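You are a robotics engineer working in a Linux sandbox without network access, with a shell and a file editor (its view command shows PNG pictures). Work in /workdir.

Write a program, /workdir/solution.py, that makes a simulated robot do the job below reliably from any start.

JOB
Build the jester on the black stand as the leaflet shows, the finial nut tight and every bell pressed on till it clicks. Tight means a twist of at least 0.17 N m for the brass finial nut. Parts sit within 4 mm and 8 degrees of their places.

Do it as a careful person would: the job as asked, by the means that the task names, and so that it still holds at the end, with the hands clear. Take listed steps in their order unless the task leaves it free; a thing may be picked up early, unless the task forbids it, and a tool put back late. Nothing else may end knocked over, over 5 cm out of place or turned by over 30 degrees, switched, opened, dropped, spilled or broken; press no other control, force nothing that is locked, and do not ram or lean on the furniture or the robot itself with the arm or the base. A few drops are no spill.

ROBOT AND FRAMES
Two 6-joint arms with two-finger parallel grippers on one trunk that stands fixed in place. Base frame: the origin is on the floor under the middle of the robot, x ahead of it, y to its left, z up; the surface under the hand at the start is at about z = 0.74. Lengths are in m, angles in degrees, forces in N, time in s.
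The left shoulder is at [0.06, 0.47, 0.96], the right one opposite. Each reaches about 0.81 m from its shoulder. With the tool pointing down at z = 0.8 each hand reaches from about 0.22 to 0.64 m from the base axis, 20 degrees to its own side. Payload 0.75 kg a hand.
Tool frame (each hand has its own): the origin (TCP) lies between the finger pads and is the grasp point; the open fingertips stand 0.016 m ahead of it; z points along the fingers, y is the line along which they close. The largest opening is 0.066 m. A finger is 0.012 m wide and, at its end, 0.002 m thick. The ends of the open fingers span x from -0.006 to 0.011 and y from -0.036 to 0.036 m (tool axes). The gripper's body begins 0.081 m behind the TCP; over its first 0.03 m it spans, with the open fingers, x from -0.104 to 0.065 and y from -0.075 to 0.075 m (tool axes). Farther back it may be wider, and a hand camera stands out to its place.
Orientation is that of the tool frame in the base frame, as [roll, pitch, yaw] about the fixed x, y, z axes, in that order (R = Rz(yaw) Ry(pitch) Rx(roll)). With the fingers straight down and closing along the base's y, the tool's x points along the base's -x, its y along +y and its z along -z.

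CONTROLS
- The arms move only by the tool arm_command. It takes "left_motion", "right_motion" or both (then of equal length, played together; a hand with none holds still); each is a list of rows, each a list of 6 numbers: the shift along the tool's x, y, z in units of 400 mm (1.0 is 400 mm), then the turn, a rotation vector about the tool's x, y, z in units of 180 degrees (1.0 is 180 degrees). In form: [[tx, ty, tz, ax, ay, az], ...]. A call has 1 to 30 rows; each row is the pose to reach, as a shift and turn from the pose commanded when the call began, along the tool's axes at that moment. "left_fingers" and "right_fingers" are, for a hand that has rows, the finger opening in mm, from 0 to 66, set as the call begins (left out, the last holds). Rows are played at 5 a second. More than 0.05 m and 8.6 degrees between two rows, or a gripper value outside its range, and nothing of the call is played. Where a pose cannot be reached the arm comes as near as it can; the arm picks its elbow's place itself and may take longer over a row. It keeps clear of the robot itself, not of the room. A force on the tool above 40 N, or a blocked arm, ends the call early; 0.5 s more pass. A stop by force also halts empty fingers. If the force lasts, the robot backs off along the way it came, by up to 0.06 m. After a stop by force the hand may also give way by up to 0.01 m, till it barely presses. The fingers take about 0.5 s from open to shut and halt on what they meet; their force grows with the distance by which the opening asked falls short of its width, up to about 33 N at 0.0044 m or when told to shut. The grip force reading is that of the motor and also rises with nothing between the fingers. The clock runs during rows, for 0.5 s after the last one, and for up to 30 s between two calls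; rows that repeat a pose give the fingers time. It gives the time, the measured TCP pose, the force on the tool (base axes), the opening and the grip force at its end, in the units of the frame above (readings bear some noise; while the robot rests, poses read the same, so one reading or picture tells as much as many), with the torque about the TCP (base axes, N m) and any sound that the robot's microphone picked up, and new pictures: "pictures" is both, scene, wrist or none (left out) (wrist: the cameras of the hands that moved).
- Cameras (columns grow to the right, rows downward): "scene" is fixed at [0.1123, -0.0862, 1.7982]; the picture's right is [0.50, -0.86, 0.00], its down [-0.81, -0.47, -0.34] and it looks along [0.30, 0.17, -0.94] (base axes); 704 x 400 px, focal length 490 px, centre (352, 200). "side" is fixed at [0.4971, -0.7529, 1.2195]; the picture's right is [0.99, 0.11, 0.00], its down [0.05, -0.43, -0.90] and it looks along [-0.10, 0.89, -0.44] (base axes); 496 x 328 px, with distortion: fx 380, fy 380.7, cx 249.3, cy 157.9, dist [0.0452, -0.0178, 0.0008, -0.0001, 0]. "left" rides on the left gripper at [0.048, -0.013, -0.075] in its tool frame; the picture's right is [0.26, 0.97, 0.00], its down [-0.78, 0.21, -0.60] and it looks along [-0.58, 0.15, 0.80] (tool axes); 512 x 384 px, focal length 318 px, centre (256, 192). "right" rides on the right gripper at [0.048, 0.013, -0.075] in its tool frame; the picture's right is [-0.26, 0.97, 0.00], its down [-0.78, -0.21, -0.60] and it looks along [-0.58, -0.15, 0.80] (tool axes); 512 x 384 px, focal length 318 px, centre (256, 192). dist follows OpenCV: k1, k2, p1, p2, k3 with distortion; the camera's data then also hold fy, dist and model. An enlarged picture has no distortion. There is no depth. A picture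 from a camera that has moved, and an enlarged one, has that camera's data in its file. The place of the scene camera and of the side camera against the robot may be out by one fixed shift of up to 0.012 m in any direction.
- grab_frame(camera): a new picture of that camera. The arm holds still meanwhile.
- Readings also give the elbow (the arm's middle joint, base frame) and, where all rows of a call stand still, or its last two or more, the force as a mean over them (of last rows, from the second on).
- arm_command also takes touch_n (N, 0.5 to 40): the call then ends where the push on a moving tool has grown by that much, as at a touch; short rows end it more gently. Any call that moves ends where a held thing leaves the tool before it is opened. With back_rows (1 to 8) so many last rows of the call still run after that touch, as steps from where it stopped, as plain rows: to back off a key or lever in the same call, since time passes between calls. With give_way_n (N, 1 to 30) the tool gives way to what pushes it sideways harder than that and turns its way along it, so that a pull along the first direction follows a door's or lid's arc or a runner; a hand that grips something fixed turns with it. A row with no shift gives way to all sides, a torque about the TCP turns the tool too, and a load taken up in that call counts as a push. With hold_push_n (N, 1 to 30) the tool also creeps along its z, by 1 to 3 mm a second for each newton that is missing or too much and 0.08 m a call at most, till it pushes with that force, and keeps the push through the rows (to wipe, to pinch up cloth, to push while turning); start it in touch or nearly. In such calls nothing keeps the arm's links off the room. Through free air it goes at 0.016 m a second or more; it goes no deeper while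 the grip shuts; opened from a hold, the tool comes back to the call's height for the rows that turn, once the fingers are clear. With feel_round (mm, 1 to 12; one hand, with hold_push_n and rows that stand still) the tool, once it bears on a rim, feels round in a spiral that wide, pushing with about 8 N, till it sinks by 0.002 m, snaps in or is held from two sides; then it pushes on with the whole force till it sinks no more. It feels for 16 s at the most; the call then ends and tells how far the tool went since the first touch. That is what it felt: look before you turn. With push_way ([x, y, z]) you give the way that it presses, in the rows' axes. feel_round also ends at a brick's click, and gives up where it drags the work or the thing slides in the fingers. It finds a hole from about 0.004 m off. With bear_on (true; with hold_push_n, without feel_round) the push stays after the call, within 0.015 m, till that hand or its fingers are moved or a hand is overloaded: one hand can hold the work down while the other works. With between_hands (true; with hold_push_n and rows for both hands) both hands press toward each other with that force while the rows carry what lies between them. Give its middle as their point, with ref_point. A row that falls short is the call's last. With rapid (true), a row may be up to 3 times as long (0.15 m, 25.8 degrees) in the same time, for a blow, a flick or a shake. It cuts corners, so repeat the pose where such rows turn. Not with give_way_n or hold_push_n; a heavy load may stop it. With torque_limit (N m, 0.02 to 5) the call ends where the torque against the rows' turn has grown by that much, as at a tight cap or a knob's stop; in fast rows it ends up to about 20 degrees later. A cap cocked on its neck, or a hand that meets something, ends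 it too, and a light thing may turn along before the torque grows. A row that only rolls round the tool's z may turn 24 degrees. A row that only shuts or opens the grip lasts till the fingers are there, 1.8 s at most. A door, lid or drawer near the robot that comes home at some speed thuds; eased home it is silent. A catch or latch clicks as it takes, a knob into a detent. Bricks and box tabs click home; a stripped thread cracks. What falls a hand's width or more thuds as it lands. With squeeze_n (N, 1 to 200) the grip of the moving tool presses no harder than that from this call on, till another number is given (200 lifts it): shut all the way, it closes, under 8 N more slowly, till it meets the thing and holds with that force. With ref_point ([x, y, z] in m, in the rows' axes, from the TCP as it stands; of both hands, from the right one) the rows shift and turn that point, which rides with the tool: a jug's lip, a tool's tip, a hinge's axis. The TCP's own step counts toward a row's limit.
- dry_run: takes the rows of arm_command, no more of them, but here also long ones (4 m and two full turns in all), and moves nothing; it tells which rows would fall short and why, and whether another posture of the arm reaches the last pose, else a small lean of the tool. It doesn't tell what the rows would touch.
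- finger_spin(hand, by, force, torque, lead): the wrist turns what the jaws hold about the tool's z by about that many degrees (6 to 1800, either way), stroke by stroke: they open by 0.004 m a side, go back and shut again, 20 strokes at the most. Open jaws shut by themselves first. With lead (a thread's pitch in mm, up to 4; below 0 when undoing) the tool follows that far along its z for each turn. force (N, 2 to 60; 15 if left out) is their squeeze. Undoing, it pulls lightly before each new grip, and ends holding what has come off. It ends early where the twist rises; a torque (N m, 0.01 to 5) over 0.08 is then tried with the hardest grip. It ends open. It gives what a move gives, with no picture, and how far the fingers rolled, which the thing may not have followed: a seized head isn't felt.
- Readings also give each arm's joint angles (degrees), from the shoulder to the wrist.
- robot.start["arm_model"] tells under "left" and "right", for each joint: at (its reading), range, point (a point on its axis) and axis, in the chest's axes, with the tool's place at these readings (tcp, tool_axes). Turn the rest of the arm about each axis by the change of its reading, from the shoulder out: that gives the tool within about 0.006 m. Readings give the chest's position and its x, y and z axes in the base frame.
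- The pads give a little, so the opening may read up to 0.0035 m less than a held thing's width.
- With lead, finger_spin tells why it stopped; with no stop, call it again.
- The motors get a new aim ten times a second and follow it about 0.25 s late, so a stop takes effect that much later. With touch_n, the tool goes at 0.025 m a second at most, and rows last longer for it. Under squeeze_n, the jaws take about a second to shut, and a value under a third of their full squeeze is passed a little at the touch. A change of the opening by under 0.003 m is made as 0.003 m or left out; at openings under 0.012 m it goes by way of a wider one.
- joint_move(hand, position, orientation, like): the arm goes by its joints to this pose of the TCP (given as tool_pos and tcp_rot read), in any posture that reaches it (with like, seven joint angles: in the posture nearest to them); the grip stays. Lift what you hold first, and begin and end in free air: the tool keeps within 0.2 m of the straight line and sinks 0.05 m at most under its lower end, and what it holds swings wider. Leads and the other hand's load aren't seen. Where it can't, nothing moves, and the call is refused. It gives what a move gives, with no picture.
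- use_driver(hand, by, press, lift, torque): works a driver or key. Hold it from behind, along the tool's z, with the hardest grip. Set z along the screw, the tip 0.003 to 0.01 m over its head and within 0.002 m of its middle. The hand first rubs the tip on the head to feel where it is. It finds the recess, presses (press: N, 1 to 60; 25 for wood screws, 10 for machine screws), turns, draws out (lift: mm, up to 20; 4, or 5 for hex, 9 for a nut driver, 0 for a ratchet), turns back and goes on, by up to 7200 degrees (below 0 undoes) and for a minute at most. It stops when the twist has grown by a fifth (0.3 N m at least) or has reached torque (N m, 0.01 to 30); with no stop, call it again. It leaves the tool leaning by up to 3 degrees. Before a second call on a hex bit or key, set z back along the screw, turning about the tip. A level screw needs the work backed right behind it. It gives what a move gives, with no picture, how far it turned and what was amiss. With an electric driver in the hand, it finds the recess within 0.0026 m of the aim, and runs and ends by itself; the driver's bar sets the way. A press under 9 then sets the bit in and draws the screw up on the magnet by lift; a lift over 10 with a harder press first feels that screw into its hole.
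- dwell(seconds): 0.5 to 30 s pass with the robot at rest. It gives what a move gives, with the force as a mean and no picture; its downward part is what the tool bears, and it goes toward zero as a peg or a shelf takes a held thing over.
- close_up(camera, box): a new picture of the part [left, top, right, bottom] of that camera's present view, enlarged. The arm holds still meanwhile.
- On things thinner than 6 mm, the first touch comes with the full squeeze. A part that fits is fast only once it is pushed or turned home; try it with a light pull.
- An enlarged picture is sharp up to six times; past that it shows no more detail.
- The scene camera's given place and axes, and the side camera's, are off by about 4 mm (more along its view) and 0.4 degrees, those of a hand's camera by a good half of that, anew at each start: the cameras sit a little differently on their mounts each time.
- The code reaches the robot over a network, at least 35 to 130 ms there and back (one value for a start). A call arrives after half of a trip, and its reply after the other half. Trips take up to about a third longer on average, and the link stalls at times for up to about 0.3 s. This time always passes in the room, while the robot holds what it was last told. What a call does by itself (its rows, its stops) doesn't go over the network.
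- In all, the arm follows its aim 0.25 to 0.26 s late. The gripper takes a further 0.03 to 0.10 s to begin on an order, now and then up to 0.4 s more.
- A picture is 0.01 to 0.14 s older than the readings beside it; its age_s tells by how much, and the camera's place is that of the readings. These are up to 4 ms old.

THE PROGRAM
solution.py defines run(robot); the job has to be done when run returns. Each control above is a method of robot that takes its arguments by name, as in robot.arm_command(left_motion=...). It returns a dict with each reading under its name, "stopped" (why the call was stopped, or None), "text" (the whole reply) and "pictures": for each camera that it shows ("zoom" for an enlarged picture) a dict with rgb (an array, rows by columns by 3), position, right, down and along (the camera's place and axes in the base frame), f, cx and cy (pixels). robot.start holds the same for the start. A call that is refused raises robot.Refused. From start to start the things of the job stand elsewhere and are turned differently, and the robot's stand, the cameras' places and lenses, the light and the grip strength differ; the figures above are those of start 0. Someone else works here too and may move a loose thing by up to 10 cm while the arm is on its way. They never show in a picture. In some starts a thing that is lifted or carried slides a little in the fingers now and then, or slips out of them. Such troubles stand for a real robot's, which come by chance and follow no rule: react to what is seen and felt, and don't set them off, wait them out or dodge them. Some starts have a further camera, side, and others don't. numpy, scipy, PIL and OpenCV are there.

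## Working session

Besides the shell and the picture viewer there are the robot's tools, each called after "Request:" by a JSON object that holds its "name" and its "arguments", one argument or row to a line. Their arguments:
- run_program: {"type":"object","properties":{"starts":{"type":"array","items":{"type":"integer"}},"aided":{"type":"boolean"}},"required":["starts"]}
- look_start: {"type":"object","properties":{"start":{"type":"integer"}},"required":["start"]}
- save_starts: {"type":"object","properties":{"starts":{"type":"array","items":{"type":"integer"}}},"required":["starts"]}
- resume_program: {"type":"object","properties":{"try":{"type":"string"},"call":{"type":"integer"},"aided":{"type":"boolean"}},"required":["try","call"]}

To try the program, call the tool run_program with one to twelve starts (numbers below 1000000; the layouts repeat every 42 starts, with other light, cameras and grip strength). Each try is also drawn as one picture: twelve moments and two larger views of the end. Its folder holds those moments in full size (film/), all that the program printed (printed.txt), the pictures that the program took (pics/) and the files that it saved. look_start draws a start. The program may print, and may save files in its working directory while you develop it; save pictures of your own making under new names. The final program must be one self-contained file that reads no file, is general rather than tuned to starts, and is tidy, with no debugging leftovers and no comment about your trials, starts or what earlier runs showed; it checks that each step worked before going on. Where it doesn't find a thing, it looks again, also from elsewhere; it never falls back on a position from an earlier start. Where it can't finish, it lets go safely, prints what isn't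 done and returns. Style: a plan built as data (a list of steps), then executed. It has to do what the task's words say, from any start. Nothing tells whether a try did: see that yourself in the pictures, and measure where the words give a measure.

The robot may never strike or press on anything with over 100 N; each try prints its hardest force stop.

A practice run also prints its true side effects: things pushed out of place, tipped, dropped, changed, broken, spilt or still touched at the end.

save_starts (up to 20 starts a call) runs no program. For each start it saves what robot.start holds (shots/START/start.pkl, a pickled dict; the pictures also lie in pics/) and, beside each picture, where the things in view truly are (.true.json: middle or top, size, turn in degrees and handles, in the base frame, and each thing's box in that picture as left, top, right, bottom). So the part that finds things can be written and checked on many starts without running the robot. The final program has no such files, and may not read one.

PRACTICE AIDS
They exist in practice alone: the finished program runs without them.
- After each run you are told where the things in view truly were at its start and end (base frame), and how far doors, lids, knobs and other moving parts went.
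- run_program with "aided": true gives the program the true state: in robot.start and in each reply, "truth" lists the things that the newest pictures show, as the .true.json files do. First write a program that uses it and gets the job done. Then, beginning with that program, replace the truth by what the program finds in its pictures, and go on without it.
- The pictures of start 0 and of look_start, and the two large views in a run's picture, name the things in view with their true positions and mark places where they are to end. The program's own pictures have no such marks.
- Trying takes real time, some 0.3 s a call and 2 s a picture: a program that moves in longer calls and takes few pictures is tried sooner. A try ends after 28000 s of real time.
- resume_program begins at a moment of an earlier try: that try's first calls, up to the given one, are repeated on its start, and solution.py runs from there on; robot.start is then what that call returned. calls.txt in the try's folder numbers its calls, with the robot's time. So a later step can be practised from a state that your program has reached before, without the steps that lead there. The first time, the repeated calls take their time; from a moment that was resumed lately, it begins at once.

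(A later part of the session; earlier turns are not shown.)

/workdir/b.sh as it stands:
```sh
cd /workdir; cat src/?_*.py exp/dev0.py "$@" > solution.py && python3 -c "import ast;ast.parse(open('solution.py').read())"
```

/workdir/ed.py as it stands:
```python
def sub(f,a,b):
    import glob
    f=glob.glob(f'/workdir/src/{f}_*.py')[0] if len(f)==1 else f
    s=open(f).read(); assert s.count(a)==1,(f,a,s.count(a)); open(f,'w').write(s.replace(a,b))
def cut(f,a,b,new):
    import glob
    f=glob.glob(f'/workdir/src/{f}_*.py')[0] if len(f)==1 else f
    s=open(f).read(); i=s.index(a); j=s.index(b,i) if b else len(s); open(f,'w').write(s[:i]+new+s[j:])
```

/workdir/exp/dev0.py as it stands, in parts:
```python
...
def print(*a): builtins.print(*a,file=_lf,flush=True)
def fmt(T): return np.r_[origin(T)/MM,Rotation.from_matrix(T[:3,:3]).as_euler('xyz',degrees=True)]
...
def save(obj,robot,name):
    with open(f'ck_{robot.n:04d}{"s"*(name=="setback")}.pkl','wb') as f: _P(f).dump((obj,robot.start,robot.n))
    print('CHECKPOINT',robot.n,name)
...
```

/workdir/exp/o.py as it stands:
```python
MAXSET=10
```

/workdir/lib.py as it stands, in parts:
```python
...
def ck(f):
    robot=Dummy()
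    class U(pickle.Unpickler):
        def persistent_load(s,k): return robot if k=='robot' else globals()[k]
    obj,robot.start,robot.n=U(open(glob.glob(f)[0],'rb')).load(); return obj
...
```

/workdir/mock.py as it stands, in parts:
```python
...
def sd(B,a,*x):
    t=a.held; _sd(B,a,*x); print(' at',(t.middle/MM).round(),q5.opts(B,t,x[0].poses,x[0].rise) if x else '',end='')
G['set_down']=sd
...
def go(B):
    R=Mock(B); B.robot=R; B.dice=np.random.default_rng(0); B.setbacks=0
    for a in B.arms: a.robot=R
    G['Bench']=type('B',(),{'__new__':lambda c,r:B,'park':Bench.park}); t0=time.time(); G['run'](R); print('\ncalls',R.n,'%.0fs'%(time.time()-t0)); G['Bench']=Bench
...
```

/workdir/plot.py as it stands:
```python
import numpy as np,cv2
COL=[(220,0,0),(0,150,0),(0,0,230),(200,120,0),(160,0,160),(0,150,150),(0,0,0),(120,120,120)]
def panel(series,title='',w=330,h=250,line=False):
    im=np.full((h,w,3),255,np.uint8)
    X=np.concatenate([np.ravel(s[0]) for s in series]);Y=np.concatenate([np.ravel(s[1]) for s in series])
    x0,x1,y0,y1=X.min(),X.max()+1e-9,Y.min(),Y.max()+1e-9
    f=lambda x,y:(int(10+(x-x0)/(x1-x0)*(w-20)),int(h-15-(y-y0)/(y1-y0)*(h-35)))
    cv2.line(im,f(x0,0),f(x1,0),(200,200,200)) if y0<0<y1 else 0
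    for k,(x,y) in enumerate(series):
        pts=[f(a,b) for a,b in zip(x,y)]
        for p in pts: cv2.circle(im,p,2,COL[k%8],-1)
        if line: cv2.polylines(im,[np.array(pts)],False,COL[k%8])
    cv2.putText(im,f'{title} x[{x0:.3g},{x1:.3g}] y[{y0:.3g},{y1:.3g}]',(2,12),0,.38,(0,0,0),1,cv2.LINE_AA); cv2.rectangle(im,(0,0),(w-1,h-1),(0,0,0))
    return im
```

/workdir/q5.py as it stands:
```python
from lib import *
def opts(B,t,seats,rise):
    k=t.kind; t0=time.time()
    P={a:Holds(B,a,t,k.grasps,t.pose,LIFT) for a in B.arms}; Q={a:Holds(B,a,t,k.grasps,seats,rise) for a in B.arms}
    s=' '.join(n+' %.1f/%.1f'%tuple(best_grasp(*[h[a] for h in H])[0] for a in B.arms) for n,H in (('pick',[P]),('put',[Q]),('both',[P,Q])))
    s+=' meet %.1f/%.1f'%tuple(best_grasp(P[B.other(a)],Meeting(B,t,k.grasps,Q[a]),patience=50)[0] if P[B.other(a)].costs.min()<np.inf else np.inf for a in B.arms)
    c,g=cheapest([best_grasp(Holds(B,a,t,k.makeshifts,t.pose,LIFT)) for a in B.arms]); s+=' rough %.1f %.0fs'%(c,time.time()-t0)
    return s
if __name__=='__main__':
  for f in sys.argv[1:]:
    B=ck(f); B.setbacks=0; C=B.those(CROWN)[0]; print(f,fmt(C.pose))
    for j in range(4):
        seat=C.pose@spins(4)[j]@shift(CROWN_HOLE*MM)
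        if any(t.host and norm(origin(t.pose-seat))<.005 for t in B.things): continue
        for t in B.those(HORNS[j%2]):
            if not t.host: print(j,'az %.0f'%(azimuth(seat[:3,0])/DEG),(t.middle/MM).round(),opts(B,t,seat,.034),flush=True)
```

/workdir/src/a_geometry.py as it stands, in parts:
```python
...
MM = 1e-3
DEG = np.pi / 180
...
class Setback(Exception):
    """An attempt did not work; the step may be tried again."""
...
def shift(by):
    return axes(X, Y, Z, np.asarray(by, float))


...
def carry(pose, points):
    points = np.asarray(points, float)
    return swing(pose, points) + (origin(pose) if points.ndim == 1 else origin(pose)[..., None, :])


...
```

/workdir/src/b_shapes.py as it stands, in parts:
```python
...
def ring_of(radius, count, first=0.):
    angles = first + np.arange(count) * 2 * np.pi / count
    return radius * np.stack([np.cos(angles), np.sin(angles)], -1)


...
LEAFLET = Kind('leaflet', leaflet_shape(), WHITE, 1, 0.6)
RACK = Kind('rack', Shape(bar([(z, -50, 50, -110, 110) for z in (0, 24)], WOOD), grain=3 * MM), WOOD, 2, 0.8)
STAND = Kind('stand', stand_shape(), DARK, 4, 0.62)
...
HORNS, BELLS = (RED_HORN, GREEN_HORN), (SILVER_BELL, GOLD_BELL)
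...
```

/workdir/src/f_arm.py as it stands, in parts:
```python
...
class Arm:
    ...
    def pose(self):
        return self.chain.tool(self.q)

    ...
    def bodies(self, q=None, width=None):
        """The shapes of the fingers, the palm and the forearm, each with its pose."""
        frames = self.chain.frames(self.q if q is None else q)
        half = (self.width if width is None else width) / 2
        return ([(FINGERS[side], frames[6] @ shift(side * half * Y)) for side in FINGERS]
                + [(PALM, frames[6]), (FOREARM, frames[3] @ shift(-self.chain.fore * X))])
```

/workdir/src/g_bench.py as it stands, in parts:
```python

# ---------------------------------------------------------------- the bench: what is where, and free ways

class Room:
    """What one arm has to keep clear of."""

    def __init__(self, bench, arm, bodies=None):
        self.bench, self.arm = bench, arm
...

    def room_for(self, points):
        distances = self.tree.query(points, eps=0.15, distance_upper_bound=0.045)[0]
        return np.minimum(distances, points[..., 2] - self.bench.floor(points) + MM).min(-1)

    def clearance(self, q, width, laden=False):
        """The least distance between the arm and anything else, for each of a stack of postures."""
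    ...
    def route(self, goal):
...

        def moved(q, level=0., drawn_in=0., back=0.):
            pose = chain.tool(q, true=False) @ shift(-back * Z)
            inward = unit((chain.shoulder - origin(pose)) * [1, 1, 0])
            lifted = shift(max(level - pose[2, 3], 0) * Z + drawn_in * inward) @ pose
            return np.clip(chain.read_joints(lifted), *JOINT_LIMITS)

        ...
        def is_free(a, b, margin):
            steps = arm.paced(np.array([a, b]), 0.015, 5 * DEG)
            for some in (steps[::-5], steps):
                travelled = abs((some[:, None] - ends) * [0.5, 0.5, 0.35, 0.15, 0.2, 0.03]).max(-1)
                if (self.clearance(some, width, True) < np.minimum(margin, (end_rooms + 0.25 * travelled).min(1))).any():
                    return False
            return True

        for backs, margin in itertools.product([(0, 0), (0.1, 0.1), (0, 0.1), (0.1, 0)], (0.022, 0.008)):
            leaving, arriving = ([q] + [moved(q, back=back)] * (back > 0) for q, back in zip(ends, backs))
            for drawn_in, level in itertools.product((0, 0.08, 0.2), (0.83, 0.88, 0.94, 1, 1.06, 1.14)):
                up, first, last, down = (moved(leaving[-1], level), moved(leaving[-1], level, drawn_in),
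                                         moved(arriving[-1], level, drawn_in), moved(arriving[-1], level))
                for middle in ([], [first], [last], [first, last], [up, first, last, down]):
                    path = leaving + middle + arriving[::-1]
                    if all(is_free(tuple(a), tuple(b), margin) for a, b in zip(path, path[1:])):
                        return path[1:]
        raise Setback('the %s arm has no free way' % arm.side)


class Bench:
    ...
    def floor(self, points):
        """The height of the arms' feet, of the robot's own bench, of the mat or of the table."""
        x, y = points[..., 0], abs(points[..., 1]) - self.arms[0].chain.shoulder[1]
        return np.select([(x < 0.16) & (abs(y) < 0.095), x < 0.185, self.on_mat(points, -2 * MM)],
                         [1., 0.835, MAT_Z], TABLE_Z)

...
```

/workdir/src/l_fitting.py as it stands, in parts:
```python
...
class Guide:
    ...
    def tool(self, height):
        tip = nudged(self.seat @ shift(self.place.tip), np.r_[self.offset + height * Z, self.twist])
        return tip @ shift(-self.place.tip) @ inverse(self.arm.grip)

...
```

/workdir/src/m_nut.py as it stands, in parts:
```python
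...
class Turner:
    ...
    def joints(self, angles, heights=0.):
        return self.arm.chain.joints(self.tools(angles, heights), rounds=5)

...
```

```bash
cd /workdir && cat ed.py q6.py && sed -i 's/if x else .., end/XX/; s/x\[0\].rise) if x else/x[0].rise) if x and t.kind in HORNS else/' mock.py && python3 - <<'E'
from ed import *
sub('g',"""        return np.minimum(distances, points[..., 2] - self.bench.floor(points) + MM).min(-1)""","""        heights = points[..., 2] - self.bench.floor(points) + MM
        return np.minimum(distances, heights + np.clip(heights, 0, 3 * MM)).min(-1)""")
sub('g',"""    def room_for(self, points):
""","""    def room_for(self, points):
        \"\"\"The least distance of some points from anything; the floor, being well known, may come nearer.\"\"\"
""")
E
cat lib.py | head -30; (timeout 560 python3 mock.py runs/033_start6/ck_0061.pkl > m6.txt 2>&1 &  timeout 560 python3 mock.py runs/033_start0/ck_0061.pkl > m0.txt 2>&1; wait); cat m6.txt m0.txt | grep -v "silver\|^Done"
```

```text
def sub(f,a,b):
    import glob
    f=glob.glob(f'/workdir/src/{f}_*.py')[0] if len(f)==1 else f
    s=open(f).read(); assert s.count(a)==1,(f,a,s.count(a)); open(f,'w').write(s.replace(a,b))
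def cut(f,a,b,new):
    import glob
    f=glob.glob(f'/workdir/src/{f}_*.py')[0] if len(f)==1 else f
    s=open(f).read(); i=s.index(a); j=s.index(b,i) if b else len(s); open(f,'w').write(s[:i]+new+s[j:])
from lib import *
def top(B,extra=()):
    im=np.full((900,1000,3),255,np.uint8)
    def P(p): return np.c_[500-p[:,1]*1000,850-p[:,0]*1000].astype(int)
    for t in B.things:
        s=carry(t.pose,t.kind.shape.skin); c={RED:(255,0,0),GREEN:(0,160,0)}.get(t.kind.paint,(150,150,150))
        for u in P(s): cv2.circle(im,tuple(map(int,u)),0,c)
    for sh,p in extra:
        for u in P(carry(p,sh.skin)): cv2.circle(im,tuple(map(int,u)),1,(0,0,255))
    cv2.polylines(im,[P(carry(B.mat,np.c_[MAT_HALF*[[1,1],[1,-1],[-1,-1],[-1,1]],[0]*4])).astype(np.int32)],True,(0,0,0))
    for a in B.arms: cv2.circle(im,tuple(map(int,P(a.chain.shoulder[None])[0])),6,(0,0,0))
    return im
if __name__=='__main__':
  ims=[]
  for f in ('runs/033_start8/ck_1543s.pkl','runs/033_start2/ck_0061.pkl'):
    B=ck(f); B.setbacks=0; ims.append(top(B))
    for t in B.things:
        if t.kind in HORNS and not t.host:
            a=B.nearest_arm(t.middle); g=t.kind.makeshifts; T=t.pose@g.frame
            h=Holds(B,a,t,g,t.pose,LIFT)
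            print(f[9:15],t.kind.name,fmt(t.pose),'r %.3f'%norm((t.middle-a.chain.shoulder)[:2]),len(T),(rough_strain(a,T)<np.inf).sum(),(rough_strain(a,T,GRACE)<np.inf).sum(),(h.costs<np.inf).sum(),best_grasp(h)[0])
  print(a.chain.upper,a.chain.fore,a.chain.hand,a.chain.crook/DEG,a.chain.shoulder,B.robot.start['arm_model']['left']['range'])
  Image.fromarray(np.hstack(ims)).save('v/a.png')
import glob,pickle,sys,time,os
for _f in sorted(glob.glob('/workdir/src/?_*.py')): exec(compile(open(_f).read(),_f,'exec'))
from mont import mont
from plot import panel
from PIL import Image
np.set_printoptions(linewidth=200,suppress=True,precision=2)
def load(f): return pickle.load(open(f,'rb'))
def readpose(r,h): return frame(Rotation.from_euler('xyz',r[h+'_tcp_rot'],degrees=True).as_rotvec(),r[h+'_tool_pos'])
def overlay(pic,bodies,others=(),scale=1,gain=1.):
    im=np.clip(pic.rgb*gain,0,255).astype(np.uint8).copy()
    if scale!=1: im=cv2.resize(im,None,fx=scale,fy=scale,interpolation=cv2.INTER_CUBIC)
    for i,(sh,po) in enumerate(bodies):
        e=Edges(pic,sh,po,list(others)+[b for j,b in enumerate(bodies) if j!=i],1.2*MM)
        b,m=e.pulls(np.zeros(len(e.uv)),0.25*MM)
        for (u,v),w in zip(e.uv,b):
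            cv2.circle(im,(int(((u+.5)*scale-.5)*16),int(((v+.5)*scale-.5)*16)),14,(0,255,0) if w>.3 else (255,0,255),-1,cv2.LINE_AA,4)
    return im
def fmt(T): return np.r_[origin(T)/MM,Rotation.from_matrix(T[:3,:3]).as_euler('xyz',degrees=True)]
def sub(f,a,b):
    s=open(f).read(); assert a in s,(f,a); open(f,'w').write(s.replace(a,b))
class Dummy: pass
def ck(f):
    robot=Dummy()
    class U(pickle.Unpickler):
        def persistent_load(s,k): return robot if k=='robot' else globals()[k]
    obj,robot.start,robot.n=U(open(glob.glob(f)[0],'rb')).load(); return obj
def survey_data(n):
    B,out,ds=ck(f'/workdir/runs/017_start{n}/ck_*'); pics=[]
    for side,q,q2,d in out:
        a=B.arms[side=='right']; a.q=q; B.other(a).q=q2
===== runs/033_start6/ck_0061.pkl

  l ruff lean 30 put lean 30Done: put the ruff on the post


  l frill lean 22 put lean 23Done: put the frill on the post

  l head lean 2 put lean 0Done: put the head on the post

  l crown lean 7 put lean 7Done: put the crown on the post

  l nut lean 7 put lean 8 witness az 86 el 32 d 0.26Done: set the nut on the thread
The nut is tight with 0.30 N m

  l red horn lean 24 SET DOWN at [343. 232. 756.] pick 2.0/inf put 0.7/1.4 both inf/inf meet inf/5.6 rough 1.5 2s
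  l red horn lean 6 PASS
  r red horn lean 34 put lean 21 witness az 79 el 23 d 0.20
  r green horn lean 6 SET DOWN at [ 369. -202.  756.] pick 5.4/2.2 put 0.8/1.3 both 6.7/inf meet 7.9/inf rough 1.6 7s
  l green horn lean 50 put lean 60 witness az 113 el 60 d 0.20
  l green horn lean 29 PASS
    [ route:60 < travel:117 < hand_over:110 < fetch:143 < fit_one:79 ]Setback: the left arm has no free way
 SET DOWN
    [ route:60 < travel:117 < set_down:98 < sd:51 < free_hands:120 ]Setback: the left arm has no free way
 SET DOWN
    [ route:60 < travel:117 < set_down:98 < sd:51 < free_hands:120 ]Setback: the left arm has no free way
 SET DOWN at [343. 232. 756.] 
  l green horn lean 12 PASS
  r green horn lean 35 put lean 30 witness az 86 el 14 d 0.26
  r red horn lean 23 SET DOWN at [ 369. -202.  756.] pick inf/1.9 put 1.0/2.1 both inf/inf meet 6.2/inf rough 1.5 6s
  r red horn lean 6 PASS
  l red horn lean 27 put lean 9 witness az 83 el 29 d 0.20Done: stand the horns in the crown

  r gold bell lean 11 put lean 15 witness az 92 el 33 d 0.20
  r gold bell lean 39 put lean 38 witness az 86 el 33 d 0.20
  r gold bell lean 18 put lean 23 witness az 95 el 33 d 0.20
  l gold bell lean 20 put lean 23 witness az 89 el 33 d 0.20Done: press the gold bells on the horns

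calls 1272 109s
===== runs/033_start0/ck_0061.pkl

  l ruff lean 30 put lean 30Done: put the ruff on the post


  l frill lean 23 put lean 23Done: put the frill on the post

  l head lean 8 put lean 8Done: put the head on the post

  l crown lean 7 put lean 8Done: put the crown on the post

  l nut lean 1 put lean 0 witness az 97 el 22 d 0.20Done: set the nut on the thread
The nut is tight with 0.30 N m

  r green horn lean 54 put lean 55 witness az 106 el 48 d 0.20
  r red horn lean 14 SET DOWN at [ 356. -126.  756.] pick 1.1/0.8 put 1.0/6.3 both 2.1/7.3 meet 3.1/inf rough 1.2 4s
  l red horn lean 34 put lean 25 witness az 98 el 20 d 0.26
  r red horn lean 18 SET DOWN at [ 356. -126.  756.] pick 4.6/2.0 put 1.0/2.3 both inf/6.8 meet 5.5/11.4 rough 1.6 6s
  r red horn lean 6 PASS
  l red horn lean 49 put lean 24 witness az 95 el 24 d 0.26
  r green horn lean 12 put lean 75 witness az 91 el 33 d 0.20Done: stand the horns in the crown

  l gold bell lean 22 put lean 23 witness az 95 el 34 d 0.20
  r gold bell lean 3 SET DOWN at [ 341. -111.  759.] 
  l gold bell lean 23 put lean 23 witness az 83 el 24 d 0.20
  r gold bell lean 35 put lean 37 witness az 90 el 32 d 0.20
  l gold bell lean 9 put lean 8 witness az 90 el 22 d 0.20Done: press the gold bells on the horns

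calls 1186 84s
```

```bash
cd /workdir && cat > m1.py <<'E'
from mock import *
import mock
_r=Room.route
def route(s,goal):
    try: return _r(s,goal)
    except Setback:
        a=s.arm; print('\nSTART',a.goal/DEG,fmt(a.pose),'GOAL',goal/DEG,fmt(a.chain.tool(goal)),s.clearance(np.array([a.goal,goal]),a.width,True)/MM)
        print([ (t.kind.name,(t.middle/MM).round()) for t in s.bench.things if t.kind in (STAND,LEAFLET,RACK)+HORNS])
        for nm,d in (('up',Z),('back',-a.pose[:3,2])):
            for k in np.arange(0,.2,.02):
                q=a.chain.joints(shift(k*d)@a.pose); 
                print(nm,k,q/DEG,[round(float(s.room_for(carry(p,sh.skin)))/MM) for sh,p in a.bodies(q)+[(a.held.kind.shape,a.chain.tool(q)@a.grip)]])
        Image.fromarray(q6.top(s.bench,a.bodies()+a.bodies(goal))).save('v/a.png')
        raise SystemExit
Room.route=route
go(ck('runs/033_start6/ck_0061.pkl'))
E
python3 m1.py | tail -24
```

```text
  l green horn lean 29 PASS
    [ route:60 < route:5 < travel:117 < hand_over:110 < fetch:143 ]
START [-35.22  50.48  65.15 -24.24  44.7   58.18] [534.71  66.04 799.54 176.63  28.84 103.81] GOAL [-73.49  36.22  79.8   23.86  42.1  -31.37] [274.92 -75.33 861.19 173.08  29.82 123.89] [22.28 30.  ]
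[('rack', array([ 523., -148.,  761.])), ('leaflet', array([783.,  78., 870.])), ('stand', array([388.,  78., 826.])), ('red horn', array([ 606., -119.,  756.])), ('green horn', array([556.,  52., 786.])), ('red horn', array([387.,  38., 917.])), ('green horn', array([428.,  77., 917.]))]
up 0.0 [-35.22  50.48  65.15 -24.24  44.7   58.18] [37, 36, 30, 212, 34]
up 0.02 [-35.21  48.56  64.77 -23.26  46.82  56.84] [57, 56, 21, 231, 54]
up 0.04 [-35.21  46.8   64.06 -22.33  49.1   55.52] [77, 76, 6, 250, 74]
up 0.06 [-35.2   45.21  63.04 -21.45  51.53  54.22] [97, 44, 1, 269, 94]
up 0.08 [-35.2   43.81  61.67 -20.64  54.11  52.95] [117, 40, 2, 287, 114]
up 0.1 [-35.2   42.62  59.95 -19.88  56.85  51.7 ] [137, 39, 7, 306, 134]
up 0.12 [-35.19  41.65  57.84 -19.19  59.77  50.47] [157, 42, 23, 324, 154]
up 0.14 [-35.19  40.93  55.29 -18.55  62.87  49.25] [177, 176, 42, 342, 174]
up 0.16 [-35.18  40.5   52.23 -17.98  66.18  48.03] [197, 196, 249, 360, 194]
up 0.18 [-35.18  40.41  48.57 -17.46  69.76  46.8 ] [217, 216, 269, 375, 214]
back 0.0 [-35.22  50.48  65.15 -24.24  44.7   58.18] [37, 36, 30, 212, 34]
back 0.02 [-34.63  47.13  68.1  -24.33  45.29  58.65] [54, 54, 23, 229, 51]
back 0.04 [-34.02  43.91  70.66 -24.32  46.11  58.99] [72, 71, 16, 246, 69]
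back 0.06 [-33.4   40.83  72.87 -24.23  47.15  59.22] [89, 44, 15, 263, 86]
back 0.08 [-32.75  37.86  74.75 -24.08  48.38  59.37] [107, 42, 21, 281, 104]
back 0.1 [-32.09  35.    76.33 -23.87  49.79  59.43] [124, 42, 32, 298, 121]
back 0.12 [-31.4   32.26  77.62 -23.63  51.39  59.44] [142, 44, 194, 315, 139]
back 0.14 [-30.7   29.63  78.62 -23.37  53.14  59.4 ] [159, 158, 211, 332, 156]
back 0.16 [-29.97  27.11  79.35 -23.1   55.06  59.32] [177, 176, 228, 348, 174]
back 0.18 [-29.22  24.72  79.81 -22.84  57.12  59.22] [194, 193, 246, 364, 191]
```

View /workdir/v/a.png

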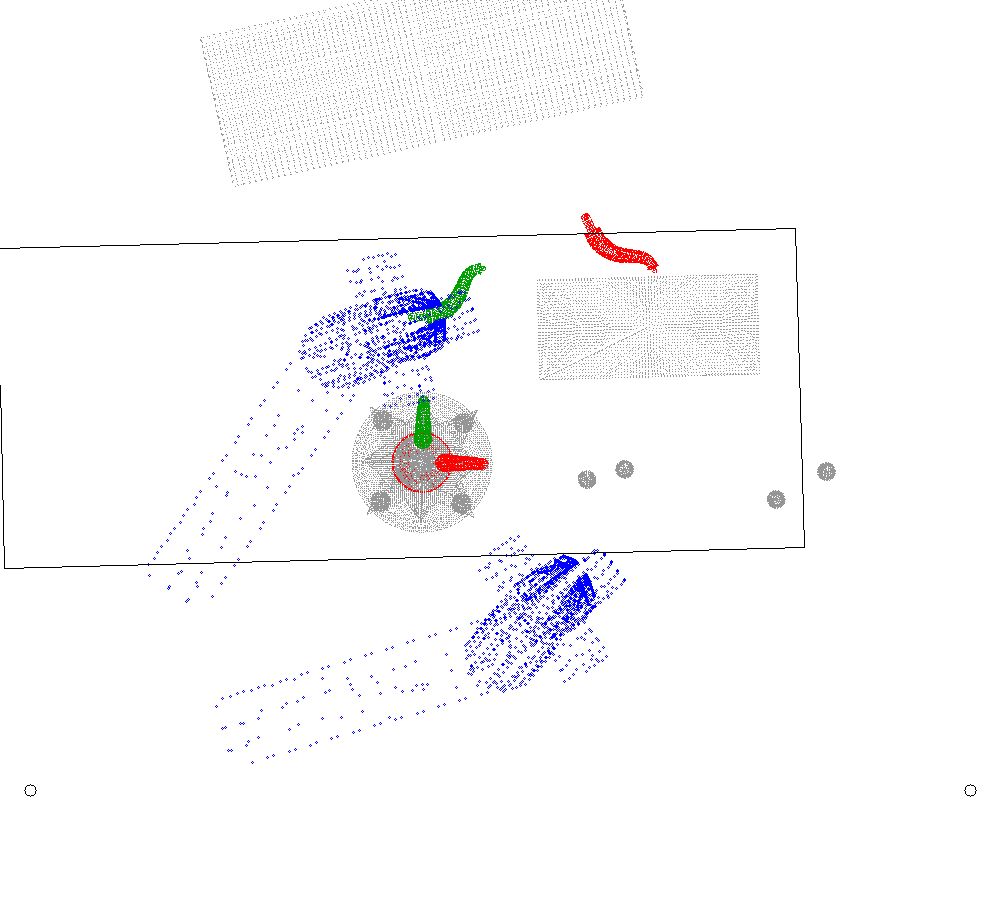

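```bash
cd /workdir && python3 - <<'E'
from ed import *
sub('g',"""        def moved(q, level=0., drawn_in=0., back=0.):
            pose = chain.tool(q, true=False) @ shift(-back * Z)
""","""        def moved(q, level=0., drawn_in=0., step=0 * Z):
            pose = chain.tool(q, true=False) @ shift(step)
""")
cut('g',"        for backs, margin in itertools","        raise Setback('the %s arm has no free way'","""        def exits(q):
            steps = [-0.1 * Z, *np.c_[ring_of(0.05, 8), [-0.1] * 8], *np.c_[ring_of(0.07, 8), [-0.02] * 8]]
            ways = [[q, moved(q, step=step)] for step in steps]
            return [way for way in ways if is_free(*map(tuple, way), 0.008)][:4] + [[q]]

        def outer_legs():
            yield [start], [goal]
            yield from itertools.product(exits(start), exits(goal))

        for leaving, arriving in outer_legs():
            for margin, drawn_in, level in itertools.product((0.022, 0.008), (0, 0.08, 0.2), LEVELS):
                up, first, last, down = (moved(leaving[-1], level), moved(leaving[-1], level, drawn_in),
                                         moved(arriving[-1], level, drawn_in), moved(arriving[-1], level))
                for middle in ([], [first], [last], [first, last], [up, first, last, down]):
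                    path = leaving + middle + arriving[::-1]
                    if all(is_free(tuple(a), tuple(b), margin) for a, b in zip(path, path[1:])):
                        return path[1:]
""")
sub('g',"""free ways

class Room:""","""free ways

LEVELS = (0.83, 0.88, 0.94, 1, 1.06, 1.14)


class Room:""")
E
sed -i 's/lambda \*a:print(. PASS.,end=..))/lambda *a:print(" PASS",end=""))/' mock.py
cat > mk.sh <<'E'
for n in "$@"; do timeout 280 python3 mock.py runs/033_start$n/ck_0061.pkl > m$n.txt 2>&1; done
E
(sh mk.sh 6 1 3 & sh mk.sh 4 5 8; wait); for n in 6 1 3 4 5 8; do sed 's/Done.*//; s/ witness.*//' m$n.txt | grep -i "horn\|SET\|===\|calls\|\[ "; done
```

```text
===== runs/033_start6/ck_0061.pkl
  l red horn lean 24 SET DOWN at [343. 232. 756.] pick 2.0/inf put 0.7/1.4 both inf/inf meet inf/5.6 rough 1.5 2s
  l red horn lean 6 PASS
  r red horn lean 34 put lean 21
  r green horn lean 6 SET DOWN at [ 369. -202.  756.] pick 5.4/2.2 put 0.8/1.3 both 6.7/inf meet 7.9/inf rough 1.6 8s
  l green horn lean 50 put lean 60
  l green horn lean 29 PASS
  r green horn lean 59 put lean 31
  r red horn lean 23 SET DOWN at [ 369. -202.  756.] pick 6.0/2.0 put 1.0/2.1 both inf/inf meet 6.1/11.1 rough 1.6 8s
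  r red horn lean 6 PASS
  l red horn lean 27 put lean 9
calls 1218 119s
===== runs/033_start1/ck_0061.pkl
    [ line_up:138 < fit_one:81 < persist:130 < <genexpr>:148 < carry_out:148 < run:154 ]Setback: the head cannot be seated as it is held
 SET DOWN at [357.  -1. 775.] 
  r green horn lean 15 PASS
  l green horn lean 34 put lean 49
  r red horn lean 32 put lean 87
  r red horn lean 39 SET DOWN at [357.  59. 761.] pick 1.3/2.0 put 1.7/1.2 both 5.5/inf meet 5.2/4.5 rough 1.6 3s
  l red horn lean 7 PASS
  r red horn lean 27 put lean 34
  r green horn lean 32 put lean 89
calls 1257 71s
===== runs/033_start3/ck_0061.pkl
  r green horn lean 11 SET DOWN at [343. -81. 759.] pick 1.2/0.8 put 0.7/1.1 both 3.2/inf meet 3.6/4.1 rough 1.3 4s
  l green horn lean 22 put lean 56
  r red horn lean 4 PASS
  l red horn lean 53 put lean 21
  l red horn lean 43 SET DOWN at [343. -81. 758.] pick 1.8/1.2 put 0.9/1.9 both 4.5/inf meet 4.5/inf rough 1.5 5s
  l red horn lean 33 put lean 55
  r green horn lean 28 SET DOWN at [343. -81. 756.] pick 3.0/2.1 put 1.0/1.4 both 4.4/inf meet 5.5/7.7 rough 1.6 6s
  l green horn lean 12 put lean 80
  r gold bell lean 5 SET DOWN at [328. -66. 759.] 
calls 1221 106s
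===== runs/033_start4/ck_0061.pkl
    [ line_up:138 < fit_one:81 < persist:130 < <genexpr>:148 < carry_out:148 < run:154 ]Setback: the ruff cannot be seated as it is held
 SET DOWN at [538. 213. 756.] 
    [ line_up:138 < fit_one:81 < persist:130 < <genexpr>:148 < carry_out:148 < run:154 ]Setback: the frill cannot be seated as it is held
 SET DOWN at [447.  64. 754.] 
  r red horn lean 15 put lean 79
  r green horn lean 17 put lean 18
  r green horn lean 4 put lean 90
  r red horn lean 33 SET DOWN at [342.  95. 765.] pick 0.8/0.8 put 2.4/0.9 both 3.9/inf meet 6.9/3.4 rough 1.2 4s
  l red horn lean 24 put lean 43
calls 1190 87s
===== runs/033_start5/ck_0061.pkl
  r red horn lean 29 SET DOWN at [ 358. -159.  759.] pick 4.2/1.1 put 0.6/1.5 both 17.2/inf meet 3.8/8.4 rough 1.4 3s
  r red horn lean 12 PASS
  l red horn lean 52 put lean 21
  r green horn lean 28 SET DOWN at [ 358. -159.  756.] pick inf/1.9 put 1.0/2.0 both inf/6.2 meet 5.9/inf rough 1.5 9s
  r green horn lean 6 PASS
  l green horn lean 36 put lean 21
  r green horn lean 14 PASS
  l green horn lean 39 put lean 31
  r red horn lean 36 SET DOWN at [ 358. -159.  756.] pick 4.5/2.2 put 1.0/1.6 both 5.7/4.6 meet 5.9/inf rough 1.6 11s
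  r red horn lean 21 put lean 75
  r gold bell lean 47 SET DOWN at [315.  66. 759.] 
calls 1258 113s
===== runs/033_start8/ck_0061.pkl
  r red horn lean 22 PASS
  l red horn lean 55 put lean 54
  r green horn lean 12 put lean 37
  r green horn lean 34 SET DOWN at [343.  96. 760.] pick 1.1/2.1 put 1.3/1.1 both inf/inf meet 10.0/5.0 rough 1.4 8s
  l green horn lean 21 PASS
  r green horn lean 43 put lean 21
  r red horn lean 13 PASS
  l red horn lean 88 put lean 34
calls 1197 88s
```

```bash
cd /workdir && echo "MAXSET=7" > exp/o.py && sh b.sh exp/trace.py exp/o.py && python3 -c "
import os;os.chdir('/tmp');exec(open('/workdir/solution.py').read());print('ok')" && df -h /workdir | tail -1
```

```text
Traceback (most recent call last):
  File "<string>", line 2, in <module>
    import os;os.chdir('/tmp');exec(open('/workdir/solution.py').read());print('ok')
                                                                         ~~~~~^^^^^^
  File "<string>", line 2436, in print
AttributeError: 'NoneType' object has no attribute 'n'
```

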